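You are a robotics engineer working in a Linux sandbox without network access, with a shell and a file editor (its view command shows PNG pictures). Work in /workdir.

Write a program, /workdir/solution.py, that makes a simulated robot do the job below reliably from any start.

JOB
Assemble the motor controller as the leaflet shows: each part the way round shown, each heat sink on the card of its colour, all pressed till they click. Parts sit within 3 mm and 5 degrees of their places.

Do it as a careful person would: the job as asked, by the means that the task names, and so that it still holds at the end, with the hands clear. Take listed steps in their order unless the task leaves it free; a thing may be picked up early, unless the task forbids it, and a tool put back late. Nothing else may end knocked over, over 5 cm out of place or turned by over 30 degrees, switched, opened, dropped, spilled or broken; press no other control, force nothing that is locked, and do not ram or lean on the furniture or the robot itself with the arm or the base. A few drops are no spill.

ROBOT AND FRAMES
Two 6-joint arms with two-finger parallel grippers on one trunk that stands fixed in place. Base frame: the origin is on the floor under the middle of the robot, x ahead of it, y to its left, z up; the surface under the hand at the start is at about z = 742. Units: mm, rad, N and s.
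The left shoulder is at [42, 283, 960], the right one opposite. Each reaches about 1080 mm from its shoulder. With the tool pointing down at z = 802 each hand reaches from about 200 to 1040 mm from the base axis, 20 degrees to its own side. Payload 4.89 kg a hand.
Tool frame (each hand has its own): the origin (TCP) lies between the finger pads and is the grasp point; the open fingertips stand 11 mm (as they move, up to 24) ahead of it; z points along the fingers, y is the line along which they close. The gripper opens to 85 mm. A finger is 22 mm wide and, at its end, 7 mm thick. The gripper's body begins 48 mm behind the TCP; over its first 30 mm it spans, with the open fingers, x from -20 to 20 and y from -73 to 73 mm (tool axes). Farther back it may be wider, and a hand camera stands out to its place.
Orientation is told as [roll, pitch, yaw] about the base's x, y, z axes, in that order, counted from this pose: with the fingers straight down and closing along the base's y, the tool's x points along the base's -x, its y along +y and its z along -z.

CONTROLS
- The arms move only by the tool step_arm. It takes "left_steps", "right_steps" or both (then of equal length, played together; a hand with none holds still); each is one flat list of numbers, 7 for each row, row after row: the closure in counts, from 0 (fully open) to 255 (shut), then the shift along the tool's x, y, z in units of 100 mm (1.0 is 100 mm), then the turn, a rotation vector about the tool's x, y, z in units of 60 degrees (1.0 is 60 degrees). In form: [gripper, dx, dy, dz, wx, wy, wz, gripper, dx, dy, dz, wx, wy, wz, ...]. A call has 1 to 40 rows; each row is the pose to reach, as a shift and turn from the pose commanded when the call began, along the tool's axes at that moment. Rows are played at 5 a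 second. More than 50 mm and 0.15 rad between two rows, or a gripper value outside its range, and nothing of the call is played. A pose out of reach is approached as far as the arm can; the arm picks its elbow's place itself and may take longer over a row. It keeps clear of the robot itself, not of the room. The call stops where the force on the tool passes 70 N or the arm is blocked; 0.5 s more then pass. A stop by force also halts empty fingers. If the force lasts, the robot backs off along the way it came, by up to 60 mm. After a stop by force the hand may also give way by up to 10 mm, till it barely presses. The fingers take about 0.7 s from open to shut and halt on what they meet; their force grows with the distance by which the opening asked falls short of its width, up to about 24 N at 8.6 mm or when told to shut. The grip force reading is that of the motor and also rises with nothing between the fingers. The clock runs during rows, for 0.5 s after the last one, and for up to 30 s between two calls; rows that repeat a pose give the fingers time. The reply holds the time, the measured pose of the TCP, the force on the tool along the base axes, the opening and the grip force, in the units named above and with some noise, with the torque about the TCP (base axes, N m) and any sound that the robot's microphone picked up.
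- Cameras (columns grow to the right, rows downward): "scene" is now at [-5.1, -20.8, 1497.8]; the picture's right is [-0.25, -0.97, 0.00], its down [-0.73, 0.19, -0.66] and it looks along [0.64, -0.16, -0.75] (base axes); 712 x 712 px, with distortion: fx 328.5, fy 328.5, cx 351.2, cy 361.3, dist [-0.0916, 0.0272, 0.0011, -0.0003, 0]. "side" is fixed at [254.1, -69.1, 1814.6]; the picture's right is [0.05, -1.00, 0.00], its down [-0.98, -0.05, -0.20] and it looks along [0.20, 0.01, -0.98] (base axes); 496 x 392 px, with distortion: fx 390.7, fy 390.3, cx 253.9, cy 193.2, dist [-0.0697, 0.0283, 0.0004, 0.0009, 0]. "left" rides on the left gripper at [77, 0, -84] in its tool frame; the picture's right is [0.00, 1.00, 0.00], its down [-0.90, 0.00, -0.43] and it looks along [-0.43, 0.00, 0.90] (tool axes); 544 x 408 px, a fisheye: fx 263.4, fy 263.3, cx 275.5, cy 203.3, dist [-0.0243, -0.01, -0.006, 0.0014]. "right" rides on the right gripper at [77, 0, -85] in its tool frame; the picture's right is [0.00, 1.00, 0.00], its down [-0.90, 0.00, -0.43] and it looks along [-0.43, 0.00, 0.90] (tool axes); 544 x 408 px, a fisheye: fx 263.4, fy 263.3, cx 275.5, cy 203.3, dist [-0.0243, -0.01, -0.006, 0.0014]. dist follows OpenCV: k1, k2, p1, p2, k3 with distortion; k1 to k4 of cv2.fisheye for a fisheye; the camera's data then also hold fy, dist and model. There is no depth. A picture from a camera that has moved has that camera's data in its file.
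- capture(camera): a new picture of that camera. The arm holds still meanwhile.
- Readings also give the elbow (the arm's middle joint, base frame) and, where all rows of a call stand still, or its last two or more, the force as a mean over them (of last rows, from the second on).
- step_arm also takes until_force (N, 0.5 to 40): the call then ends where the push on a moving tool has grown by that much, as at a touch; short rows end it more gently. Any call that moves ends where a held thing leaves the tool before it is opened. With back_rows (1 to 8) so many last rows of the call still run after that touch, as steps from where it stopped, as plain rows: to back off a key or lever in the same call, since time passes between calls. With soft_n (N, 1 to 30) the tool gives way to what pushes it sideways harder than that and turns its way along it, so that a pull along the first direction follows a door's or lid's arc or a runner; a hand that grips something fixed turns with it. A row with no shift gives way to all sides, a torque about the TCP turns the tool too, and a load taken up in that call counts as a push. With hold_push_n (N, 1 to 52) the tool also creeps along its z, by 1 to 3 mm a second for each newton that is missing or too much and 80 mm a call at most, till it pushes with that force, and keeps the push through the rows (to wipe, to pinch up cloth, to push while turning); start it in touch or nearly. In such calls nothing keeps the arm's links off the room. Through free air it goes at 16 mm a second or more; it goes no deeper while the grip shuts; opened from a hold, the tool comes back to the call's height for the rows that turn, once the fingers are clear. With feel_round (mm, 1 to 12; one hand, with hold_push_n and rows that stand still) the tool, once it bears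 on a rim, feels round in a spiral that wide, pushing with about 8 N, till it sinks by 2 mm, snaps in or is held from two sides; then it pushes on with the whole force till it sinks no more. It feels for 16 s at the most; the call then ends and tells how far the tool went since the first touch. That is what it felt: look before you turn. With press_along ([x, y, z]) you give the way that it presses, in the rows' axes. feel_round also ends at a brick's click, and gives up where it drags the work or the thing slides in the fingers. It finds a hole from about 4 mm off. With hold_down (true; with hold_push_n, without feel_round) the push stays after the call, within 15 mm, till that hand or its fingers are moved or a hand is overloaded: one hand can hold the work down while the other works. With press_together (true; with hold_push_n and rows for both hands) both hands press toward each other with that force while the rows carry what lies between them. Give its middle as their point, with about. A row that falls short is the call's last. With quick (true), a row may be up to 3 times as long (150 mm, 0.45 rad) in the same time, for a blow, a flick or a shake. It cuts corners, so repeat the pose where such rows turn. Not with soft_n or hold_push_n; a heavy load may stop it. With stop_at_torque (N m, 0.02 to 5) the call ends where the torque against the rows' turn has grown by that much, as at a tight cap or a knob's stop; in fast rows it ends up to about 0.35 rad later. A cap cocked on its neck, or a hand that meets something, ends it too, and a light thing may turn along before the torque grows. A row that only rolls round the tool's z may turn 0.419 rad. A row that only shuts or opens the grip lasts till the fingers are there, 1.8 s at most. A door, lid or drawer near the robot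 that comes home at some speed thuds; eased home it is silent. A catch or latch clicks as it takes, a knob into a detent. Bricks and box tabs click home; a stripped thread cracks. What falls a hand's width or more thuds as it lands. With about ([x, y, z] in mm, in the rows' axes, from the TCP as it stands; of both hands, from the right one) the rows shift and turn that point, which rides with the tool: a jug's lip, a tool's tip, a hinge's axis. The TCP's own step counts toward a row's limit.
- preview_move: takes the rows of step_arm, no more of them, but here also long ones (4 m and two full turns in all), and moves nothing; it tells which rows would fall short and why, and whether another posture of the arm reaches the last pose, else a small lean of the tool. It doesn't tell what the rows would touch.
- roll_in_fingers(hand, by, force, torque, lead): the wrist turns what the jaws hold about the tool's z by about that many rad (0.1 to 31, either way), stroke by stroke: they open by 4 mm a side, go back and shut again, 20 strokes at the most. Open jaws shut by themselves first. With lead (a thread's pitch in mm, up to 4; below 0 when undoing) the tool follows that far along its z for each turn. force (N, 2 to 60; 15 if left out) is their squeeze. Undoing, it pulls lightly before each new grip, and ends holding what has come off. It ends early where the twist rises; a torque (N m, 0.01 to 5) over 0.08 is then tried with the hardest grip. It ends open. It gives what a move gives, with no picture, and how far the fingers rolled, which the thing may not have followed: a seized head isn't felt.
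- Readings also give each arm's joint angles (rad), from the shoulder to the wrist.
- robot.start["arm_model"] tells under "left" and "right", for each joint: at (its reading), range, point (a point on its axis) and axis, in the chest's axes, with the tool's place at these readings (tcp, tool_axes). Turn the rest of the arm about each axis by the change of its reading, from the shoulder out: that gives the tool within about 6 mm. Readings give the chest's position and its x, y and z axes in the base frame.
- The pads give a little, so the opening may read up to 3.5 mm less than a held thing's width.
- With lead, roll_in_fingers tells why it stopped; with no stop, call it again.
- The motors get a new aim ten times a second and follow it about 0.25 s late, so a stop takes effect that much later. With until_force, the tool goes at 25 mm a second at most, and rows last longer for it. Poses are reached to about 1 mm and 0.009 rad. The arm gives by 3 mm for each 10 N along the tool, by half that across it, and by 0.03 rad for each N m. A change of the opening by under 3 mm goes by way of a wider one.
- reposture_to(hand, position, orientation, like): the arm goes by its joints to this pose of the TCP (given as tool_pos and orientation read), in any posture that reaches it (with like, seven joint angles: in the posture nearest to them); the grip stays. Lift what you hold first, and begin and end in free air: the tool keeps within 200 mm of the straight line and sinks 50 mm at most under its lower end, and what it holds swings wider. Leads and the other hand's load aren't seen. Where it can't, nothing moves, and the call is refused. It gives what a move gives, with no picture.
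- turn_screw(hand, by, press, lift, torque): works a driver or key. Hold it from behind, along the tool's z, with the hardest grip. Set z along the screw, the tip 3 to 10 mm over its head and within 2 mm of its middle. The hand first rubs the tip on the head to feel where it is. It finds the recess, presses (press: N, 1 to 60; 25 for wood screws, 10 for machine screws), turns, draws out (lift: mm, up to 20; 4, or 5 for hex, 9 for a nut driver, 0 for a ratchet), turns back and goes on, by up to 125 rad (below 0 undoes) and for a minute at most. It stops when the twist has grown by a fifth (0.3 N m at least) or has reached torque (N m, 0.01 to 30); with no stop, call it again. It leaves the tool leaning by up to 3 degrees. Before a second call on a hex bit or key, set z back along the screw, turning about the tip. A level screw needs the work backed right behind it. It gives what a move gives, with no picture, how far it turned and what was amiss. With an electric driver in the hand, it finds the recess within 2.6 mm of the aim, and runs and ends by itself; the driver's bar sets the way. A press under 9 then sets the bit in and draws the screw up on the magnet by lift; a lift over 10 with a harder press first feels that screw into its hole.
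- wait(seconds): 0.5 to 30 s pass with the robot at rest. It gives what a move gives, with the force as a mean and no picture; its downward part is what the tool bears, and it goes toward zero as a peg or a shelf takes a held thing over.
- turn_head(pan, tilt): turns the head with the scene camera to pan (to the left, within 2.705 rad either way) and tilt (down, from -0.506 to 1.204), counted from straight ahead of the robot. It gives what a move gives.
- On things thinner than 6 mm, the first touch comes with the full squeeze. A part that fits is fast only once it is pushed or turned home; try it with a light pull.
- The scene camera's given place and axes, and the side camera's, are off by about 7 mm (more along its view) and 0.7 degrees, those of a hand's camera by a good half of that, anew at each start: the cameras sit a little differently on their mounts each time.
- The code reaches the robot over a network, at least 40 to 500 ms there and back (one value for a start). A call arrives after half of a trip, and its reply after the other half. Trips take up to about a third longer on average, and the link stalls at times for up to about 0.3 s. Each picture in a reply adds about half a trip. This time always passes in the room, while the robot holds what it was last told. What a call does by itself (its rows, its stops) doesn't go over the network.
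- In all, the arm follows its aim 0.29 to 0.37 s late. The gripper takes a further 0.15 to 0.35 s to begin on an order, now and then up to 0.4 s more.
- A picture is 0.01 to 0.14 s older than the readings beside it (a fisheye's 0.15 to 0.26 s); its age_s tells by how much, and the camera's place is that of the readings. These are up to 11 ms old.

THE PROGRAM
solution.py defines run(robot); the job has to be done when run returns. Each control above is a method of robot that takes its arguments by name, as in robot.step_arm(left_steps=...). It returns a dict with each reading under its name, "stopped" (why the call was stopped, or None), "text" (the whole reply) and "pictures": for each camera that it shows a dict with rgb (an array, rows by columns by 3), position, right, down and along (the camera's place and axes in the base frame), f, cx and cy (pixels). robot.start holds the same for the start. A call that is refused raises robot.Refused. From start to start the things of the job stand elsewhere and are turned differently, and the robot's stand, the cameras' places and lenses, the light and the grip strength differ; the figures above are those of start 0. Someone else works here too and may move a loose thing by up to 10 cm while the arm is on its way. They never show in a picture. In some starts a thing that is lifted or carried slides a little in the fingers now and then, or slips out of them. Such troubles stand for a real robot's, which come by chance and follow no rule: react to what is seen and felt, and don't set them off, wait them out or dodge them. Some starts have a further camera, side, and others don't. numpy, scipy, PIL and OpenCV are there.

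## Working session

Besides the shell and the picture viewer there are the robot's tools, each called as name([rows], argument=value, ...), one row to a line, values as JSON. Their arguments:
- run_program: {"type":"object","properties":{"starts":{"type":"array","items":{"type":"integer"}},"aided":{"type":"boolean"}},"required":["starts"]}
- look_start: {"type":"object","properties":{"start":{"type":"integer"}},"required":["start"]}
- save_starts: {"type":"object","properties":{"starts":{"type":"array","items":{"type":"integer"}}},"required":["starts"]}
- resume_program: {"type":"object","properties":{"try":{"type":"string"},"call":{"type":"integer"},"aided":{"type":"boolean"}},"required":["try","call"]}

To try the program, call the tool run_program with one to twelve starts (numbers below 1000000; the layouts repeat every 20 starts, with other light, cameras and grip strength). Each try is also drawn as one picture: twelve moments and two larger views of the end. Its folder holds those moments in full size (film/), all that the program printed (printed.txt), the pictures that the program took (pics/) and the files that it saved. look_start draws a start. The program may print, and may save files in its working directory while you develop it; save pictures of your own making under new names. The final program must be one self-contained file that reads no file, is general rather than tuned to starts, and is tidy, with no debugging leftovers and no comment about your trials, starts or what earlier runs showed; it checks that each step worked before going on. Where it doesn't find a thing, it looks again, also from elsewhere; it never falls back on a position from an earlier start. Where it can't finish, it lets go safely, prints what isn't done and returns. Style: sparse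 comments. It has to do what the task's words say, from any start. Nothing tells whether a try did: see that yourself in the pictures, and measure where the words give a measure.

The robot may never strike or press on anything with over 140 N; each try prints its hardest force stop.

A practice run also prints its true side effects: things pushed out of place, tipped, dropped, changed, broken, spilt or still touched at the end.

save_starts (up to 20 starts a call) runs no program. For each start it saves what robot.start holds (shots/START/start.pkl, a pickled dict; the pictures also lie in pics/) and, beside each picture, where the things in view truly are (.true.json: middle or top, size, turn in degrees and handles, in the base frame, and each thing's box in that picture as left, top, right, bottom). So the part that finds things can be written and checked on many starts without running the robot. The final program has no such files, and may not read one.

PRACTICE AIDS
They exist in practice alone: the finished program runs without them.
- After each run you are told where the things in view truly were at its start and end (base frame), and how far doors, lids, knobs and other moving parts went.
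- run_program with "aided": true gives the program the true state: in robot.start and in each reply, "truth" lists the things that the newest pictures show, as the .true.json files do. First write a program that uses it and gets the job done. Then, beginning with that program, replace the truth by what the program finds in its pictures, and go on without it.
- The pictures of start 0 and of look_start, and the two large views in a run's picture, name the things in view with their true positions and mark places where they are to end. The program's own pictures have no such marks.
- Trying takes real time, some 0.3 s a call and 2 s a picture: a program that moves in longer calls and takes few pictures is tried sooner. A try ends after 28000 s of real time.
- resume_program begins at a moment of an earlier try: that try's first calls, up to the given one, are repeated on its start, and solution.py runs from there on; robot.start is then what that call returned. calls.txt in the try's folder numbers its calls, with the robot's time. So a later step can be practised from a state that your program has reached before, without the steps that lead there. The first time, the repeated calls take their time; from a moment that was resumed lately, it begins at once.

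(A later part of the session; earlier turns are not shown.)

```bash
cd /workdir && cat src/g_job.py
```

```text
SURVEY_STANCES = [(yaw, pitch, 150) for yaw in range(0, 360, 45) for pitch in (5, 30)]
NEAR_STANCES = [(yaw, pitch, 105) for yaw in range(0, 360, 45) for pitch in (0, 25)]
CALIBRATION_STANCES = [(0, 38, 115), (90, 25, 140), (70, -10, 105), (0, 0, 100), (-60, 40, 95), (-90, 5, 140)]
CARRY_HEIGHT = 64.0


class Lookout:
    """Moves the hands about the table and keeps track of what lies where."""

    def __init__(self, robot):
        self.robot, self.ear, self.bench = robot, Ear(), None
        self.right, self.left = self.arms = [Arm(robot, side, self.ear) for side in ("right", "left")]
        self.right.keep_clear_of(self.left)
        self.left.keep_clear_of(self.right)
        self.eyes, self.doubts, self.last_place = [], [], None

    def travel(self, arm, room, goal, load=np.zeros((0, 3)), opening=None):
        """Go up, across and down to a tool pose, clear of all that is known."""
        width = arm.width if opening is None else opening
        points = np.vstack([gripper_points(width, 0)[0], load])

        def above(pose, extra):
            return raised(pose, max(room.table + CARRY_HEIGHT + extra - apply(pose, points)[:, 2].min(), 0))

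        def tightest(stops):
            poses = [pose for a, b in zip(stops, stops[1:]) for pose in arm.path(a, b, 12)]
            return room.clearance(arm, np.array(stops[:1] + poses), width, 0, load).min()

        routes = []
        for extra in (0, 50, 130):
            start, end = above(arm.aim, extra), above(goal, extra)
            hub = shift(*(0.25 * (start[:3, 3] + end[:3, 3]) + (220, 0.2 * arm.base[1], 0.5 * end[2, 3] + 20)))
            turned = [hub @ frame(pose[:3, :3]) for pose in (start, end)]
            upright = hub @ tool((0, 0, 0), heading(start @ frame(TOOL_DOWN)))
            routes += [[start, end], [start, upright, end], [start, *turned, end]]
        limit = min(4, *(tightest([stop]) - 1 for stop in (above(arm.aim, 0), above(goal, 0))))
        route = next((stops for stops in routes if tightest(stops) >= limit), None) or max(routes, key=tightest)
        if tightest(route) < limit - 6:
            raise Trouble("no clear way")
        if route[0][2, 3] > arm.aim[2, 3] + 1:
            arm.go(route[0], settle=1)
        arm.go(*route[1:], opening=opening)
        if route[-1][2, 3] > goal[2, 3] + 0.5:
            arm.go(goal)

    def visit(self, arm, room, view, opening=30):
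        """Take a picture from a tool pose, or from as near to it as the arm gets."""
        try:
            self.travel(arm, room, view, opening=opening)
        except Trouble:
            self.eyes.append((view @ arm.mount)[:3, 3])
        picture = arm.picture()
        self.eyes.append(picture.eye)
        return picture

    def park(self, arm):
        if not arm.parked:
            try:
                self.travel(arm, Room(self.bench), PARKING[arm.side])
            except Trouble:
                arm.move(raised(arm.aim, max(self.bench.table + 200 - arm.aim[2, 3], 0)))
                arm.reposture(PARKING[arm.side])
        arm.parked = True

    def use(self, arm):
        """Make way for an arm, and see to it that its camera's place is known."""
        self.park(self.left if arm is self.right else self.right)
        arm.parked = False
        if not arm.calibrated:
            self.calibrate(arm)

    def best_view(self, arm, room, interest, stances):
        """The reachable view that shows most of what is of interest, and how much that is."""
        interest = cv2.resize(np.float32(interest), None, fx=0.1, fy=0.1, interpolation=cv2.INTER_AREA)
        places = self.bench.cells[5::10, 5::10] + room.table * UP
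        nearby = level_grid((-400, -400), (401, 401), 0, 20.0)
        best = 0, None
        for yaw, pitch, height in stances:
            view = tool((0, 0, height), yaw, pitch)
            picture = arm.view(arm.first_view[0], view, 30)
            shown = cv2.erode(np.uint8(Bench.shows_well(picture, nearby)), np.ones((3, 3), np.uint8))
            shown = shown * np.exp(1 - np.linalg.norm(nearby - picture.eye, axis=2) / 300)
            gain = cv2.filter2D(interest, -1, np.float32(shown), borderType=cv2.BORDER_CONSTANT)
            gain *= 1 + 0.1 * view[:3, 0] @ arm.aim[:3, 0]
            gain /= 1 + np.linalg.norm(places - arm.aim[:3, 3], axis=2) / 3000
            for eye in self.eyes:
                gain *= 1 - 0.6 * np.exp(-((places + picture.eye - eye) ** 2).sum(2) / 70 ** 2)
            better = gain > best[0] + 0.01
            poses = np.tile(view, (better.sum(), 1, 1))
            poses[:, :3, 3] += places[better]
            gain = gain[better] * (room.clearance(arm, poses, 30) > 8)
            if gain.max(initial=0) > best[0]:
                best = gain.max(), poses[gain.argmax()]
        return best

    def overviews(self):
        for arm in self.arms:
            yield arm.picture()
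        for pan in (-0.3, 0.1, -0.7):
            self.robot.turn_head(pan=pan, tilt=0.85)
            picture = Picture(self.robot.capture(camera="scene")["pictures"]["scene"])
            yield balance(picture, table_hue(picture))

    def find_board(self):
        boards = (spot_board(picture, TABLE_Z) for picture in self.overviews())
        board = next((board for board in boards if board is not None), None)
        if board is None:
            raise Trouble("the board is not in sight")
        self.bench = Bench(board)
        for arm in self.arms:
            self.bench.mark_bare(balance(arm.view(*arm.first_view), arm.hue))
        self.use(self.right)

    def calibrate(self, arm):
        """Look at the board from all sides, to find where exactly it and the arm's camera are."""
        bench, pictures, room = self.bench, [], Room(self.bench)
        for yaw, pitch, height in CALIBRATION_STANCES:
            stances = [(yaw + turn, pitch, height) for turn in (0, -20, 20)]
            gain, view = self.best_view(arm, room, bench.on_plate(bench.cells, -9), stances)
            if gain > 15:
                pictures.append(self.visit(arm, room, view))
        if len(pictures) < 3:
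            raise Trouble(f"the {arm.side} hand cannot see enough of the board")
        known = any(other.calibrated for other in self.arms)
        sigma = (0.2, 0.2, 0.2, 1e-3, 1e-3, 1e-3) if known else (10, 10, 2, 1e-3, 1e-3, 0.05)
        board, mount, quality = calibrate(pictures, bench.board, arm.mount, sigma)
        if quality < 0.5:
            raise Trouble("the pictures of the board do not agree")
        arm.mount, arm.calibrated = mount, True
        if not known:
            self.bench = Bench(board)
            self.bench.mark_bare(balance(arm.view(*arm.first_view), arm.hue))
        for picture in pictures:
            self.bench.take_in(picture)

    def explore(self, arm, interest, stances, least, focus=None):
        """Take one more look at what is of interest; gives the picture, or None if no view is worth it."""
        room = Room(self.bench)
        gain, view = self.best_view(arm, room, interest, stances)
        if gain < least:
            return None
        self.use(arm)
        picture = self.visit(arm, room, view)
        self.bench.take_in(picture, focus)
        return picture

    def look_about(self, arm, place):
        self.last_place = place
        self.bench.searched &= ~self.bench.around(place, 150)
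        self.explore(arm, self.bench.around(place, 70), NEAR_STANCES, 0.1, place)

    def candidates(self, kind):
        def trust(part):
            doubts = sum(np.linalg.norm(part.middle - place) < 15 for place in self.doubts)
            return part.fit - max(np.linalg.norm(part.middle - self.bench.board[:3, 3]) - 420, 0) / 600 - 0.12 * doubts

        parts = [part for part in self.bench.loose if part.kind is kind and trust(part) > 0.5]
        return sorted(parts, key=trust, reverse=True)

    def in_sight(self, wanted):
        return all(sum(part.fit > 0.6 for part in self.candidates(kind)) >= count for kind, count in wanted.items())

    def search(self, wanted, within=True):
        """Look over the table until so many parts of each kind are in sight or no new view is left."""
        bench = self.bench
        area = cv2.dilate(np.uint8(bench.bare), np.ones((101, 101), np.uint8)) > 0
        area &= bench.around(bench.board[:3, 3], 480) & within
        for arm in self.arms:
            for _ in range(14):
                if self.in_sight(wanted):
                    return
                if not self.explore(arm, area & ~bench.searched, SURVEY_STANCES, 10):
                    break

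    def suspects(self, kind, area, looks):
        """Look over an area for anything of a kind's size and colours; gives the likeliest places."""
        bench = self.bench
        cells = bench.cells[::2, ::2][area[::2, ::2]]
        points = np.concatenate([cells + (bench.table + height) * UP for height in (5, 15, 28, 40)])
        heat, views, shown = np.zeros(len(points)), np.full(len(points), 0.5), np.zeros(area.shape)
        for _ in range(looks):
            picture = self.explore(self.right, area * 0.25 ** shown, SURVEY_STANCES, 5)
            if not picture:
                break
            seen = bench.shows_well(picture, points, False)
            below = np.append(picture.eye[:2], bench.table + 20)
            heat[seen] += Evidence(picture, bench, kind, below, 280, 1.2).heat(points[seen])
            views += seen
            shown += bench.shows_well(picture, bench.cells + bench.table * UP)
        heat, places = heat / views, []
        while heat.max() > 0.15 and len(places) < 3:
            place = points[heat.argmax()]
            places += [place] * int(bench.could_fall_to(place, 200))
            heat[np.linalg.norm(points - place, axis=1) < 35] = 0
        return places

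    def examine(self, kind, place):
        """Look at a place from above and from three sides; gives the part that lies there, or None."""
        bench, room, views = self.bench, Room(self.bench), []
        poses = np.array([tool(place, yaw, pitch) for yaw in range(0, 360, 20) for pitch in (-12, 5, 25)])
        poses = poses @ shift(0, 0, -85)
        arm = max(self.arms, key=lambda arm: min((room.clearance(arm, poses, 70) > 5).sum(), 12))
        poses = poses[room.clearance(arm, poses, 70) > 5]
        if len(poses) < 4:
            return None
        self.use(arm)
        eyes = (poses @ arm.mount)[:, :3, 3]
        novelty = eyes[:, 2] + 20 * poses[:, :3, 0] @ arm.aim[:3, 0]
        for _ in range(4):
            picture = self.visit(arm, room, poses[novelty.argmax()], 70)
            bench.mark_bare(picture)
            views.append(Evidence(picture, bench, kind, place, 60, 0.8))
            novelty = np.minimum(novelty, np.linalg.norm(eyes - eyes[novelty.argmax()], axis=1))
        layers = [level_grid(place - 24, place + 24, bench.table + height, 2.0) for height in range(3, 55, 3)]
        points = np.reshape(layers, (-1, 3))
        part = Stray(views, points[np.prod([0.1 + view.heat(points) for view in views], 0).argmax()])
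        return part if part.fit > 0.25 and bench.could_fall_to(part.middle, 200) else None


class Job(Lookout):
    """Takes the parts one by one and fits them."""

    def __init__(self, robot):
        super().__init__(robot)
        self.effort = 0

    def hunt(self, kind, area, looks):
        """Look for a part that lies anyhow, and move it to an open place on the table."""
        bench, known = self.bench, len(self.candidates(kind))
        places = self.suspects(kind, area, looks)
        if len(self.candidates(kind)) > known:
            return
        others = [part for part in bench.loose if part.kind is not kind and (part.fit > 0.8 or part.certain)]
        bench.loose = others + self.candidates(kind)
        for part in filter(None, (self.examine(kind, place) for place in places)):
            planner = Planner(bench, part, self.arms)
            if plan := planner.clear_away():
                self.use(plan.arm)
                bench.upset.add(kind)
                return self.carry_out(part, plan, planner.room)

    def locate(self, kind):
        """The parts of a kind that are in sight; while one is missing, the search gets ever wider."""
        bench = self.bench
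        wanted = bench.needs(kind) if kind in bench.upset else 1
        if self.last_place is not None:
            nearby, self.last_place = bench.around(self.last_place, 140), None
            self.search({kind: wanted}, nearby)
            if not self.in_sight({kind: wanted}):
                self.hunt(kind, nearby, 3)
        self.search({kind: wanted})
        while len(self.candidates(kind)) < wanted and self.effort < 4:
            self.effort += 1
            if self.effort in (1, 3):
                self.hunt(kind, bench.on_plate(bench.cells, 25), 3)
            elif self.effort == 2:
                bench.upset.add(kind)
                bench.searched[:], self.doubts = False, []
            else:
                table = cv2.morphologyEx(np.uint8(bench.bare), cv2.MORPH_CLOSE, np.ones((35, 35), np.uint8)) > 0
                self.hunt(kind, table & bench.around(bench.board[:3, 3], 480), 12)
            self.search({kind: wanted})
        if not self.candidates(kind):
            raise Trouble(f"no {kind.name} is in sight")
        return self.candidates(kind)

    def plan_for(self, part, foot, reluctance):
        self.bench.recall(part)
        planner = Planner(self.bench, part, self.arms)
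        return planner.choose(foot, reluctance), planner.room

    def approach(self, kind, foot, reluctance):
        """Find a part and a grip on it, and hover over it with a close look taken; gives the part, plan and room."""
        bench = self.bench
        for part in self.locate(kind):
            plan, room = self.plan_for(part, foot, reluctance)
            if plan:
                break
        else:
            part = self.candidates(kind)[0]
            unknown = bench.around(part.middle, 170) & ~bench.bare | bench.around(part.middle, 40)
            any(self.explore(arm, unknown, NEAR_STANCES + SURVEY_STANCES, 0.5, part.middle) for arm in self.arms)
            self.doubts.append(part.middle)
            raise Trouble(f"no room to grip the {kind.name}")
        for _ in range(4):
            arm = plan.arm
            self.use(arm)
            views = [view for view in plan.looks if room.clearance(arm, view[None], plan.width, 8)[0] > 2
                     and all(np.linalg.norm((view @ arm.mount)[:3, 3] - eye) > 12 for eye in self.eyes)]
            if views:
                bench.take_in(self.visit(arm, room, views[0], max(plan.width + 16, 45)), part.middle)
            else:
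                self.look_about(arm, part.middle)
            near = [other for other in self.candidates(kind) if np.linalg.norm(other.middle - part.middle) < 120]
            if not any(other.certain for other in near):
                self.doubts.append(part.middle)
            if not near:
                self.last_place = part.middle
                raise Trouble(f"the {kind.name} is not where it was seen")
            part = min(near, key=lambda other: np.linalg.norm(other.middle - part.middle))
            plan, room = self.plan_for(part, foot, reluctance)
            if not plan:
                raise Trouble(f"no room to grip the {kind.name}")
            if plan.arm is arm and part.certain and np.array_equal(part.eye, self.eyes[-1]):
                return part, plan, room
        raise Trouble(f"no clear look at the {kind.name}")

    def pick(self, part, plan, room):
        """Grip the part; gives its pose in the tool frame."""
        arm, kind, rough = plan.arm, part.kind, plan.grips.rough
        spare = room.clearance(arm, plan.pick[None], plan.width, PLAY)[0]
        self.bench.failed_picks.append(plan.pick)
        self.travel(arm, room, raised(plan.pick, 36), opening=plan.width + 2 * (PLAY + min(spare - 1, 4.5)))
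        arm.reach(raised(plan.pick, 36))
        self.effort, self.eyes = 0, []
        flat = apply(part.pose, kind.shape.corners)[:, 2].max() < self.bench.table + 8 and not plan.direct
        for _ in range(2):
            arm.aim = arm.pose
            deeper = 2.5 if rough else 1.2 * flat
            if not arm.move(raised(plan.pick, -deeper), until_force=5) or arm.pose[2, 3] < plan.pick[2, 3] + 1:
                break
        if arm.pose[2, 3] > plan.pick[2, 3] + (5 if rough else 1.5 if arm.stopped else 2.5):
            arm.move(raised(arm.aim, 45))
            raise Trouble(f"the hand was held up over the {kind.name}")
        arm.grip(0)
        self.bench.take_away(part)
        if not arm.holds or (abs(arm.width - plan.width + 1) > 2.5 and not rough):
            arm.grip(arm.width + 8)
            arm.move(raised(arm.aim, 50))
            self.look_about(arm, part.middle)
            raise Trouble(f"the fingers missed the {kind.name}")
        self.bench.failed_picks.pop()
        held = inv(arm.pose) @ part.pose @ inv(plan.grips.square)
        return held if rough else squared(kind, held)

    def carry(self, arm, room, kind, held, goal):
        """Bring the held part to a pose."""
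        self.travel(arm, room, goal @ inv(held), apply(held, kind.shape.corners))
        if not arm.holds:
            raise Trouble(f"the {kind.name} slipped out")

    def set_down(self, arm, room, kind, held, goal):
        self.carry(arm, room, kind, held, raised(goal, 40))
        arm.move(raised(goal, -25) @ inv(held), until_force=2, step=2.5, settle=0)
        place = apply(arm.pose @ held, kind.shape.centre)
        self.bench.set_downs.append(goal)
        arm.grip(arm.width + 12)
        arm.move(raised(arm.aim, 55))
        self.look_about(arm, place)

    def rake(self, part, plan, room):
        """Draw the part over the table with the fingertips."""
        arm = plan.arm
        self.bench.failed_picks.append(plan.pick)
        self.travel(arm, room, raised(plan.pick, 36), opening=plan.width)
        arm.reach(raised(plan.pick, 36))
        self.effort, self.eyes = 0, []
        if arm.move(plan.pick, until_force=3) or arm.pose[2, 3] < plan.pick[2, 3] + 2:
            arm.move(plan.goal, until_force=6)
            self.bench.take_away(part)
        place = (part.middle + apply(arm.pose @ inv(plan.pick), part.middle)) / 2
        arm.move(raised(arm.aim, 55))
        self.look_about(arm, place)

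    def check_grip(self, picture, kind, held):
        """The held part's pose in the tool frame as the picture shows it."""
        sigma = 1.5, 0.5, 0.8, 0.01, 0.04, 0.01
        return inv(picture.tool) @ refine([picture], kind.shape, picture.tool @ held, sigma, picture.tool)[0]

    def insert(self, arm, room, kind, held, foot, goal):
        """Put the held part into its seat and let go of it."""
        bench = self.bench
        turn = min(kind.turns, key=lambda t: angle(inv(goal) @ bench.board @ spin("z", t)))
        place = shift(*foot) @ (frame(bench.board[:3, :3].T @ goal[:3, :3]) if kind.round else spin("z", turn))
        self.carry(arm, room, kind, held, raised(bench.board @ place, kind.depth + 10))
        latched = self.ear.latched
        for _ in range(3):
            picture = arm.picture()
            held = self.check_grip(picture, kind, held)
            picture.blinds.append((kind.shape, arm.pose @ held))
            sigma = 1.5, 1.5, 0.3, 0.002, 0.002, 0.004
            board = refine([picture], bench.assembly(foot, 75), bench.board, sigma, reaches=(3, 2, 1.5))[0]
            seated = board @ place @ inv(held)
            arm.reach(raised(seated, kind.depth + 3))
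            arm.aim = arm.pose
            arm.move(raised(seated, -2), until_force=4, step=3, settle=0)
            arm.push(8)
            for force in (14, 20):
                on_rim = arm.pose[2, 3] > seated[2, 3] + kind.depth - 2.5 and self.ear.latched <= latched
                arm.push(force, on_rim * (1.5 if kind.name == "processor" else 3))
                if self.ear.latched > latched:
                    break
            if self.ear.latched > latched or arm.pose[2, 3] < seated[2, 3] + 0.4 * kind.depth:
                # The fingertips draw back as they open, which would lift the part if the hand did not push.
                arm.play([raised(arm.aim, -1.2)])
                arm.grip(arm.width + 2 * PLAY + 0.2)
                arm.move(raised(arm.aim, 30), settle=1)
                return
            arm.go(raised(seated, kind.depth + 10))
        raise Trouble(f"the {kind.name} does not go in")

    def press_home(self, kind, foot):
        """Press on a part in its seat with the shut fingertips; gives whether it clicked or stands at its height."""
        arm, latched = self.right, self.ear.latched
        self.use(arm)
        room, top = Room(self.bench), self.bench.board @ shift(*foot) @ shift(0, 0, kind.top)
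        poses = np.array([top @ tool((0, 0, fingertip(0)), yaw) for yaw in (0, 180)])
        pose = poses[(np.minimum(room.clearance(arm, poses, 0), 3) + poses[:, :3, 0] @ arm.aim[:3, 0]).argmax()]
        self.travel(arm, room, raised(pose, 14), opening=0)
        touched = not arm.move(raised(pose, -5), until_force=6, step=3, settle=0)
        for force in (20, 35):
            if touched and (kind.stiff or self.ear.latched <= latched):
                arm.push(force)
        level = touched and -4 < arm.pose[2, 3] - pose[2, 3] < 2.5
        arm.move(raised(arm.aim, 30), settle=1)
        return self.ear.latched > latched or level

    def looks_seated(self, kind, foot):
        seat = apply(self.bench.board @ shift(*foot), kind.shape.centre)
        self.bench.fitted.remove((kind, foot))
        try:
            part = self.examine(kind, seat)
        finally:
            self.bench.fitted.append((kind, foot))
        return part is not None and np.linalg.norm(part.middle - seat) < 3

    def secure(self):
        """After a pop, press the parts near it home again; one that is out of its seat counts as not fitted."""
        bench, place = self.bench, self.ear.popped_at
        if place is None:
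            return
        self.ear.popped_at = None
        topmost = {foot[:2]: (kind, foot) for kind, foot in bench.fitted}.values()
        near = sorted(topmost, key=lambda step: np.linalg.norm((apply(bench.board, step[1]) - place)[:2]))[:4]
        for in_seat, step in itertools.product((self.press_home, self.looks_seated), near):
            with contextlib.suppress(Trouble):
                if self.ear.latched < len(bench.fitted) and step in bench.fitted and not in_seat(*step):
                    bench.fitted.remove(step)
                    bench.upset.add(step[0])

    def carry_out(self, part, plan, room, foot=None):
        """Click the part into its seat, or move it on the table, as the plan has it."""
        if isinstance(plan, Rake):
            return self.rake(part, plan, room)
        arm, kind, held = plan.arm, part.kind, self.pick(part, plan, room)
        snaps = self.ear.snaps
        try:
            if not plan.direct:
                return self.set_down(arm, room, kind, held, plan.goal)
            self.insert(arm, room, kind, held, foot, plan.goal)
            if self.ear.snaps == snaps:
                self.press_home(kind, foot)
            if self.ear.snaps == snaps:
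                raise Trouble(f"the {kind.name} does not click")
        except Trouble:
            self.bench.upset.add(kind)
            if arm.holds:
                spot = next(Planner(self.bench, part, [arm]).clear_spots(1))
                self.set_down(arm, room, kind, held, shift(*(spot[:2, 3] - part.middle[:2])) @ part.pose)
            else:
                self.look_about(arm, arm.pose[:3, 3])
            raise

    def fit(self, kind, foot):
        self.effort, self.eyes, self.doubts, self.last_place = 0, [], [], None
        self.bench.set_downs, moves = [], 0
        trouble = Trouble(f"the {kind.name} cannot be gripped the right way round")
        for tries in range(1, 15):
            try:
                part, plan, room = self.approach(kind, foot, 0.4 * (1 + moves))
                self.carry_out(part, plan, room, foot)
                if plan.direct:
                    return self.bench.fitted.append((kind, foot))
                moves += 1
            except (Trouble, ValueError) as why:
                trouble = Trouble(why)
                self.let_go()
                if tries % 4 == 0:
                    self.withdraw()
        raise trouble

    def finish(self, kind, foot):
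        """Give a stiff part its further press, and see that all that is fitted still holds."""
        down = not kind.stiff
        for _ in range(3):
            with contextlib.suppress(Trouble):
                down = down or self.press_home(kind, foot)
        if not down:
            print(f"The {kind.name} has clicked, but may not be all the way down.")
        self.secure()

    def let_go(self):
        """Lower whatever a hand still holds till it rests on something, and leave it there."""
        for arm in self.arms:
            if arm.holds:
                arm.move(raised(arm.aim, self.bench.table - arm.aim[2, 3]), until_force=3, step=4, settle=0)
                arm.grip(arm.width + 8)
                arm.move(raised(arm.aim, 60))

    def prepare(self):
        for tries_left in (2, 1, 0):
            try:
                if not self.right.calibrated:
                    self.find_board()
                return self.search({kind: self.bench.needs(kind) for kind in KINDS.values()})
            except Trouble:
                if not tries_left and not self.right.calibrated:
                    raise

    def steps_left(self):
        fitted = self.bench.fitted if self.bench else []
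        return [(KINDS[name], foot) for name, foot in STEPS if (KINDS[name], foot) not in fitted]

    def withdraw(self):
        for arm in self.arms if self.bench else ():
            with contextlib.suppress(Trouble):
                self.let_go()
                self.park(arm)


def squared(kind, held):
    """Where a part comes to lie in the tool frame once the pads have shut on it."""
    middle = (kind.hold_low + kind.hold_high) / 2
    across = max((s * held[:3, axis] for axis in (0, 1) for s in (-1, 1)), key=lambda v: v[1])
    turn = np.eye(3) if kind.round else Rotation.align_vectors([(0, 1, 0)], [across])[0].as_matrix()
    return frame(turn @ held[:3, :3], apply(held, middle) * (1, 0, 1)) @ shift(*-middle)


def run(robot):
    job = Job(robot)
    try:
        job.prepare()
        for _ in range(len(STEPS) + 5):
            for step in job.steps_left()[:1]:
                job.fit(*step)
                job.finish(*step)
    except Trouble as why:
        print(f"Stopped: {why}.")
    job.withdraw()
    if job.steps_left():
        print(f"Not fitted: {', '.join(kind.name for kind, _ in job.steps_left())}.")
    elif job.ear.latched < len(STEPS):
        print("Not done: a part came loose and did not click again.")
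    else:
        print(f"All {len(STEPS)} parts have clicked in.")
```

```bash
cd /workdir && cat src/d_arm.py && cat src/f_plan.py
```

```text
CAMERA_MOUNT = shift(77, 0, -85) @ spin("y", -25.5) @ spin("z", 90)
PARKING = {"left": tool((400, 430, 1100)), "right": tool((400, -360, 1170))}
OPEN = 85.1


class Trouble(Exception):
    """A step did not go as planned; the caller looks again and tries anew."""


class Ear:
    """Counts the latches that are heard to take and to let go, and notes where the hand was at the last pop."""

    def __init__(self):
        self.snaps, self.latched, self.popped_at = 0, 0, None

    def hear(self, reply, place):
        heard = str(reply.get("heard", ""))
        self.snaps += heard.count("snap")
        self.latched += heard.count("snap") - heard.count("pop")
        if "pop" in heard:
            self.popped_at = place


class Arm:
    """One arm: its readings, the pose last commanded, its kinematics and its camera."""

    def __init__(self, robot, side, ear):
        self.robot, self.side, self.ear = robot, side, ear
        self.read(robot.start)
        self.aim, self.opening = self.pose, self.width
        self.mount, self.calibrated, self.parked, self.girth = CAMERA_MOUNT, False, False, 52
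        self.first_view = robot.start["pictures"][side], self.pose, self.width
        self.hue = table_hue(self.view(*self.first_view))
        model = robot.start["arm_model"][side]
        joint, across = np.array(model["point"], float), np.array(model["axis"][1], float)
        self.base = joint[0] + robot.start["chest position"]
        self.offset = (joint - joint[0]) @ across
        flat = joint - self.offset[:, None] * across
        self.upper, self.fore = np.linalg.norm(flat[3] - flat[1]), np.linalg.norm(flat[4] - flat[3])
        self.link = abs((joint[6] - joint[5]) @ np.array(model["axis"][5], float))
        self.hand = abs((np.array(model["tcp"]) - joint[5]) @ np.array(model["axis"][6], float))
        self.roll_limit, self.neighbour = np.degrees(model["range"][6][1]), np.zeros((1, 3))

    def read(self, reply):
        turn = Rotation.from_euler("xyz", reply[self.side + "_orientation"]).as_matrix()
        self.pose = frame(turn @ TOOL_DOWN, reply[self.side + "_tool_pos"])
        self.width = reply[self.side + "_width"]
        self.stopped = reply.get("stopped")
        self.ear.hear(reply, self.pose[:3, 3])

    def posture(self, poses):
        """For tool poses: the room left to the arm's limits, its yaw free of wraps, and points along its links."""
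        z, x = poses[:, :3, 2], poses[:, :3, 0]
        wrist = poses[:, :3, 3] - self.hand * z
        rel = wrist - self.base
        radius = np.hypot(rel[:, 0], rel[:, 1])
        pan = np.arctan2(rel[:, 1], rel[:, 0]) - np.arcsin(np.clip(self.offset[5] / radius, -1, 1))
        ahead = np.stack([np.cos(pan), np.sin(pan), 0 * pan], 1)
        across = np.cross(UP, ahead)
        link = unit(np.cross(z, across))
        inner = wrist - self.link * link
        outer = inner - (self.offset[5] - self.offset[4]) * across
        far, high = ((outer - self.base) * ahead).sum(1), outer[:, 2] - self.base[2]
        span = np.hypot(far, high)
        bend = np.clip((self.upper ** 2 + span ** 2 - self.fore ** 2) / (2 * self.upper * span), -1, 1)
        rise = np.arctan2(high, far) + np.arccos(bend)
        elbow = self.base + self.upper * (np.cos(rise)[:, None] * ahead + np.sin(rise)[:, None] * UP)
        roll = np.degrees(np.arctan2((np.cross(x, link) * z).sum(1), -(x * link).sum(1)))
        off_trunk = np.maximum(inner[:, 0] - self.base[0] - 205, inner[:, 2] - self.base[2] + 95)
        room = np.min([self.upper + self.fore - 15 - span, span - 170, far - 60, off_trunk,
                       3 * (self.roll_limit - 5 - np.abs(roll)), 600 * (0.9 - np.abs((z * across).sum(1)))], 0)
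        cap = outer - np.sign(self.offset[5]) * 20 * across
        links = [wrist + 100 * z, wrist + 50 * z, wrist, wrist - 20 * z, inner, inner - 20 * link, cap,
                 *(outer + t * (elbow - outer) for t in (0, 0.15, 0.3, 0.5, 0.75, 1))]
        apart = np.linalg.norm(np.stack([poses[:, :3, 3], *links[::2]], 1)[:, :, None] - self.neighbour, axis=3)
        return np.minimum(room, apart.min((1, 2)) - 175), np.degrees(pan) - roll, np.stack(links, 1)

    def keep_clear_of(self, other):
        parked, shoulder = PARKING[other.side], other.base * (1, 0.76, 1) + (60, 0, 0)
        self.neighbour = np.vstack([parked[:3, 3], shoulder, other.posture(parked[None])[2][0, ::2]])

    def path(self, start, end, step=45.0):
        """Poses from start to end; the hand rolls the way that its last joint allows."""
        ends = []
        for pose, near in zip((start, end), self.posture(np.array([start, end]))[1]):
            lean = Rotation.align_vectors([pose[:3, 2]], [-UP])[0]
            yaw = heading(frame(lean.inv().as_matrix() @ pose[:3, :3] @ TOOL_DOWN))
            ends.append(np.concatenate([pose[:3, 3], lean.as_rotvec(), [np.radians(near + wrap(yaw - near))]]))
        change = ends[1] - ends[0]
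        turn = np.hypot(np.linalg.norm(change[3:6]), change[6]) * (1.2 if np.abs(change[3:6]).max() > 0.1 else 1)
        n = int(max(np.linalg.norm(change[:3]) / step, turn / 0.143)) + 1
        rows = ends[0] + change * np.arange(1, n + 1)[:, None] / n
        return [twist(row) @ spin("z", np.degrees(row[6])) @ frame(TOOL_DOWN) for row in rows]

    def play(self, poses, opening=None, **options):
        """Play poses as rows, in as many calls as it takes; gives False if the arm was stopped."""
        self.opening, self.parked = self.opening if opening is None else opening, False
        closure, rows = float(np.clip(3 * (OPEN - self.opening), 0, 255)), []
        for pose in poses[:40]:
            step = inv(self.aim) @ pose
            rows += [closure, *map(float, step[:3, 3] / 100), *map(float, rotvec(step) / np.radians(60))]
        try:
            self.read(self.robot.step_arm(**{self.side + "_steps": rows}, **options))
        except self.robot.Refused as why:
            raise Trouble(f"move refused: {why}")
        drifted = np.linalg.norm(self.pose[:3, 3] - pose[:3, 3]) > 4
        self.aim = self.pose if self.stopped or drifted or "hold_push_n" in options else pose
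        if len(poses) > 40 and not self.stopped:
            return self.play(self.path(self.aim, poses[40]) + poses[41:], **options)
        return not self.stopped

    def move(self, *stops, opening=None, settle=2, step=45.0, **options):
        poses = [self.aim]
        for stop in stops:
            poses += self.path(poses[-1], stop, step)
        return self.play(poses[1:] + poses[-1:] * settle, opening, **options)

    def go(self, *stops, **options):
        """Move through free air; a blocked arm backs off and keeps a wider berth from then on."""
        start = self.aim
        if not self.move(*stops, **options):
            trouble = Trouble(f"stopped on the way: {self.stopped}")
            if "blocked" in self.stopped:
                self.girth += 6
                self.move(*self.path(self.aim, start)[:2])
            raise trouble
        if np.linalg.norm(self.pose[:3, 3] - stops[-1][:3, 3]) > 10 or angle(inv(self.pose) @ stops[-1]) > 5:
            raise Trouble("the arm falls short")

    def reach(self, pose):
        """Go to a pose close by, and take out what the readings show to be left of the way."""
        for _ in range(3):
            self.aim = self.pose
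            self.go(pose)
            if np.abs(self.pose[:3, 3] - pose[:3, 3]).max() < 0.55 and angle(inv(self.pose) @ pose) < 0.6:
                break

    def push(self, force, feel=0):
        """Press straight down; with feel, search so far round for the hole."""
        options = {"feel_round": feel} if feel else {}
        down = [float(part) for part in -self.aim[2, :3]]
        self.play([self.aim] * (3 if feel else 6), hold_push_n=force, press_along=down, **options)

    def reposture(self, pose):
        """Go to a pose by the joints, in the posture that the arm had at the start."""
        turn = Rotation.from_matrix(pose[:3, :3] @ TOOL_DOWN).as_euler("xyz")
        try:
            self.read(self.robot.reposture_to(hand=self.side, position=pose[:3, 3].tolist(), orientation=turn.tolist(),
                                              like=list(self.robot.start[self.side + "_joint angles"])))
        except self.robot.Refused as why:
            raise Trouble(f"move refused: {why}")
        self.aim = self.pose

    @property
    def holds(self):
        return self.opening == 0 and self.width > 1

    def grip(self, opening):
        self.play([self.aim] * 3, opening)

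    def view(self, data, pose, width):
        picture = Picture(data, pose @ self.mount)
        picture.tool, picture.blinds = pose, [(gripper_shape(width), pose)]
        return picture

    def picture(self):
        reply = self.robot.capture(camera=self.side)
        self.ear.hear(reply, self.pose[:3, 3])
        return balance(self.view(reply["pictures"][self.side], self.pose, self.width), self.hue)


PLAY = 1.8
CLOSINGS = spin("z", 90), np.eye(4), spin("x", 90)


def raised(poses, by):
    return shift(0, 0, by) @ poses


class Grips:
    """The ways to hold a part across one of its axes: their width, tool poses in its frame and their merit.

    With a tilt the grip is a rough one, round the whole part, which turns by `square` as the pads shut on it.
    """

    def __init__(self, kind, axis, tilt=None):
        self.rough, fine = tilt is not None, kind.rests[0][2, 2] < 0.9
        low, high = (kind.shape.low, kind.shape.high) if self.rough else (kind.hold_low, kind.hold_high)
        centred, askew = shift(*(low + high) / 2) @ CLOSINGS[axis], spin("xz", tilt or (0, 0))
        half = np.abs((high - low) / 2 @ centred[:3, :3])
        self.width = 2 * half @ np.abs(askew[:3, 1]) + 2 * self.rough
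        self.square = centred @ inv(askew) @ inv(centred)
        tip = fingertip(self.width)
        across = (-0.2, 0, 0.2) if kind.round else np.linspace(-1, 1, 15)
        sides = (-1, 1) if self.rough else (0,)
        faces = half * [[(a, side, b) for a in across for b in np.linspace(-1, 1, 9)] for side in sides]
        leans = np.arange(-180, 180, 15 if any(tilt or ()) else 5 if fine else 7.5)
        turns = [spin("z", flip) @ spin("y", lean) @ frame(TOOL_DOWN) for flip in (0, 180) for lean in leans]
        offsets = range(-12, 13, 3) if self.rough else range(-10, 11) if fine else range(-6, 7, 3)
        offsets = (0,) if kind.round else offsets
        depths = (*range(-9, 5), 6, 8, 10, 12) if self.rough else range(-3, 13)
        poses = np.array(turns)[:, None] @ np.array([shift(x, 0, depth - tip) for x in offsets for depth in depths])
        cover, merit = np.zeros((2, *poses.shape[:2]))
        for i, some in enumerate(poses):
            local = (faces[:, None] @ askew[:3, :3] - some[:, None, :3, 3]) @ some[:, :3, :3]
            beyond = np.stack([np.abs(local[..., 0]) - 6, local[..., 2] - tip + 5])
            inside = 5 - np.linalg.norm(beyond.clip(0), axis=0) - beyond.max(0).clip(None, 0)
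            touch, local = np.clip(inside / 1.5 if fine else (inside - 1.2) / 3.3, 0, 1).min(0), local.mean(0)
            cover[i] = touch.mean(1)
            merit[i] = -np.abs(touch @ faces[0, :, 0]) / (touch.sum(1) + 1e-6) / 12
            merit[i] -= 0.01 * np.abs(local[..., 0].mean(1)) + 0.005 * (tip - local[..., 2].mean(1))
        merit += np.sqrt(cover / cover.max())
        keep = cover > 0.02 * cover.max() if self.rough else merit > (0.2 if fine else 0.4)
        self.poses = centred @ askew @ poses[keep]
        self.merit = merit[keep] - 0.6 * (self.width > 44.5) - angle(askew) / 60 - 0.4 * (axis not in kind.axes)


grips_on = functools.lru_cache(40)(Grips)


class Plan:
    """One arm takes a part with the tool at pick and brings the part to goal: its seat if direct, else the table."""

    def __init__(self, score, arm, grips, pick, goal, direct):
        self.score, self.arm, self.grips, self.pick, self.goal, self.direct = score, arm, grips, pick, goal, direct
        self.width = grips.width

    @property
    def looks(self):
        """Tool poses near the pick from which the camera sees the part."""
        return raised(self.pick, 25) @ shift(0, 0, -50), raised(self.pick, 50) @ shift(0, 0, -10)


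class Rake(Plan):
    """One arm sets its fingertips down behind a part, with the tool at pick, and draws them to goal."""

    def __init__(self, score, arm, pick, goal, width):
        self.score, self.arm, self.pick, self.goal, self.width, self.direct = score, arm, pick, goal, width, False


class Planner:
    """Weighs the grips on one part: where it lies, in its seat, and where it could be set down between."""

    def __init__(self, bench, part, arms):
        self.bench, self.part, self.kind, self.arms = bench, part, part.kind, arms
        self.room = Room(bench, part)
        self.ways = [(arm, grips_on(self.kind, axis)) for arm in arms for axis in self.kind.axes]

    def ease(self, arm, poses, width, so_far, seated=False):
        """How easy each tool pose is; minus infinity if it will not do."""
        lean = np.degrees(np.arccos(np.clip(-poses[:, 2, 2], -1, 1)))
        score = np.full(len(poses), -np.inf)
        ok = np.flatnonzero((lean < (48 if seated else 72)) & np.isfinite(so_far))
        room = self.room.clearance(arm, raised(poses[ok], 0.5 * seated), width, PLAY)
        ok, room = ok[room >= 1], room[room >= 1]
        spare = self.room.clearance(arm, raised(poses[ok], -2), width, PLAY) >= 1
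        score[ok] = 0.1 * np.minimum(room, 4) + 0.2 * spare
        return score - (1.2 if seated else 0.5) * (lean / 60) ** 2 - lean / 300

    def taking(self, arm, grips, pose, wanted):
        """For each grip its best tool pose on a part that lies at pose, and the score of that."""
        turns = self.kind.turns if self.kind.round else (0,)
        picks = np.array([pose @ spin("z", turn) @ grips.poses for turn in turns])
        scores = np.array([self.ease(arm, poses, grips.width, wanted) for poses in picks])
        scores -= self.bother(arm, picks)
        best = scores.argmax(0), np.arange(len(grips.poses))
        return picks[best], scores[best] + grips.merit

    def bother(self, arm, picks):
        """What it costs to bring an arm to tool poses; most of all where a like pose has failed."""
        cost = 0.15 * arm.parked + 0.25 * (arm is not self.arms[0]) + 0.2 * (not arm.calibrated)
        cost -= 0.03 * picks[..., :3, 0] @ arm.aim[:3, 0]
        for failed in self.bench.failed_picks:
            alike = (picks[..., :3, :3] * failed[:3, :3]).sum((-2, -1)) > 2.85
            cost += 0.6 * (alike & (np.linalg.norm(picks[..., :3, 3] - failed[:3, 3], axis=-1) < 15))
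        return cost

    def direct(self, pose, seats, seatings):
        plans = []
        for (arm, grips), seating in zip(self.ways, seatings):
            picks, scores = self.taking(arm, grips, pose, seating.max(0))
            unturned = np.array([((seat @ grips.poses) * picks)[:, :3, 0].sum(1) for seat in seats])
            scores = scores + seating + 0.02 * unturned
            seat, i = np.unravel_index(scores.argmax(), scores.shape)
            goal = seats[seat] @ grips.poses[i] @ inv(picks[i]) @ pose
            plans.append(Plan(scores[seat, i], arm, grips, picks[i], goal, True))
        return max(plans, key=lambda plan: plan.score)

    def clear_spots(self, count):
        """Open places on the table within reach of both arms."""
        cells = self.bench.cells[::5, ::5] + (self.bench.table + 2) * UP
        inland = 2 * cv2.distanceTransform(np.uint8(self.bench.bare), cv2.DIST_L2, 3)[::5, ::5]
        worth = np.minimum(self.room.gap(cells), 80) - 0.1 * np.linalg.norm(cells[..., :2] - (500, -50), axis=2)
        worth[inland < self.kind.shape.radius + 20] = -np.inf
        for _ in range(count):
            spot = cells.reshape(-1, 3)[worth.argmax()]
            worth[np.linalg.norm(cells - spot, axis=2) < 90] = -np.inf
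            yield shift(spot[0], spot[1], self.bench.table)

    def by_table(self, ways, goals):
        """The best way to set the part down at one of the goals, each with its worth; or None."""
        takings = [(arm, grips, *self.taking(arm, grips, self.part.pose, grips.merit)) for arm, grips in ways]
        takings = sorted(takings, key=lambda taking: -taking[3].max())[:4]
        goals = [(worth - 0.4 * sum(goal[2, :3] @ tried[2, :3] > 0.995 for tried in self.bench.set_downs), goal)
                 for worth, goal in goals]
        best, enough = None, -np.inf
        for worth, goal in sorted(goals, key=lambda pair: -pair[0]):
            for arm, grips, picks, scores in takings if worth > enough else ():
                there = goal @ grips.square @ inv(self.part.pose) @ picks
                scores = scores + self.ease(arm, raised(there, 3 * grips.rough), grips.width, scores) + worth
                if scores.max() > (best.score if best else -np.inf):
                    best, enough = Plan(scores.max(), arm, grips, picks[scores.argmax()], goal, False), worth - 0.3
        return best

    def rough_ways(self, tilts):
        axes = (1, 2) if self.kind.round else (0, 1, 2)
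        level = [axis for axis in axes if abs(self.part.pose[2, axis]) < 0.85 or self.kind.round and axis == 1]
        return [(arm, grips_on(self.kind, axis, tilt)) for arm in self.arms for axis in level for tilt in tilts]

    def rakes(self):
        """The ways to draw the part over the table toward an open place."""
        part, table = self.part, self.bench.table
        corners = apply(part.pose, self.kind.shape.corners)
        toward = unit((next(self.clear_spots(1))[:3, 3] - part.middle) * (1, 1, 0))
        width = float(np.clip(self.kind.shape.radius - 9, 3, 12))
        points = gripper_points(width, 0)[0]
        for yaw in range(0, 360, 10) if corners[:, 2].min() < table + 4 else ():
            for pitch, sign in itertools.product(range(-40, 41, 10), (-1, 1)):
                way, hand = sign * spin("z", yaw)[:3, 0], tool((0, 0, 0), yaw, pitch)
                fingers = apply(hand, points)
                height = fingers[:, 2] - fingers[:, 2].min() + 1
                front = (fingers[height < corners[:, 2].max() - table + 1] @ way).max()
                place = part.middle + way * (((corners - part.middle) @ way).min() - 4 - front)
                pick = shift(place[0], place[1], table + 1 - fingers[:, 2].min()) @ hand
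                steps = np.arange(0, 61, 10)[:, None] * way
                swept = corners[None] + steps[2:, None] + 2 * UP
                if way @ toward < 0 or self.room.gap(swept).min() < 2:
                    continue
                poses = np.array([shift(*step) @ pick for step in steps])
                for arm in self.arms:
                    room = self.room.clearance(arm, poses, width).min()
                    if room >= 2:
                        score = 1.1 + 0.4 * way @ toward + 0.05 * min(room, 8) - (pitch / 60) ** 2
                        yield Rake(score - self.bother(arm, pick), arm, pick, poses[-1], width)

    def clear_away(self):
        """A rough grip from any side that brings the part to an open place, or else a rake; or None."""
        ways = self.rough_ways(list(itertools.product((0, -18, 18), repeat=2)))
        rests = [rest @ spin("z", turn) for rest in self.kind.steady_rests for turn in self.kind.turns]
        rests = sorted(rests, key=lambda rest: -rest[2, :3] @ self.part.pose[2, :3])[:3]
        grip = self.by_table(ways, [(rest[2, :3] @ self.part.pose[2, :3], spot @ spin("z", yaw) @ rest)
                                    for spot in self.clear_spots(2) for yaw in range(0, 360, 45) for rest in rests])
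        return max(filter(None, [grip, *self.rakes()]), key=lambda plan: plan.score, default=None)

    def choose(self, foot, reluctance):
        """The best plan to fit the part, or else to set it down so that it is easier to fit; or None."""
        seats = [self.bench.board @ shift(*foot) @ spin("z", turn) for turn in self.kind.turns]
        seatings = [np.array([self.ease(arm, seat @ grips.poses, grips.width, grips.merit, True) for seat in seats])
                    for arm, grips in self.ways]
        plan, usual, now = self.direct(self.part.pose, seats, seatings), self.kind.rests[0], self.part.pose[2, 2]
        reluctance *= 1 if self.part.lies_as_usual else 0.25
        if plan.score >= (0.5 if usual[2, 2] < 0.9 else 1.5) - reluctance:
            return plan
        rests = [rest for rest in self.kind.steady_rests if rest is usual or rest[2, 2] > now + 0.5]
        goals = []
        for spot, yaw, rest in itertools.product(self.clear_spots(3), range(0, 360, 45), rests):
            goal = spot @ spin("z", yaw) @ rest
            least = goal[2, 2] - 4 if goal[2, 2] > now + 0.5 else -np.inf
            worth = max(self.direct(goal, seats, seatings).score, least)
            if worth > plan.score + reluctance:
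                goals.append((worth, goal))
        better = self.by_table(self.ways, goals)
        if not better and now < 0.5 < usual[2, 2]:
            rough = self.rough_ways([(0, 0)])
            twins = [(worth, goal @ spin("z", turn)) for worth, goal in goals for turn in self.kind.turns]
            upright = sorted((pair for pair in goals if pair[1][2, 2] > 0.99), key=lambda pair: -pair[0])[:16]
            tipped = [(0.1 * worth + pose[2, 2], pose) for worth, goal in upright for pose in self.kind.tipped(goal)]
            better = self.by_table(self.ways, tipped) or self.by_table(rough, twins) or self.by_table(rough, tipped)
        return better or (plan if np.isfinite(plan.score) else self.clear_away())
```

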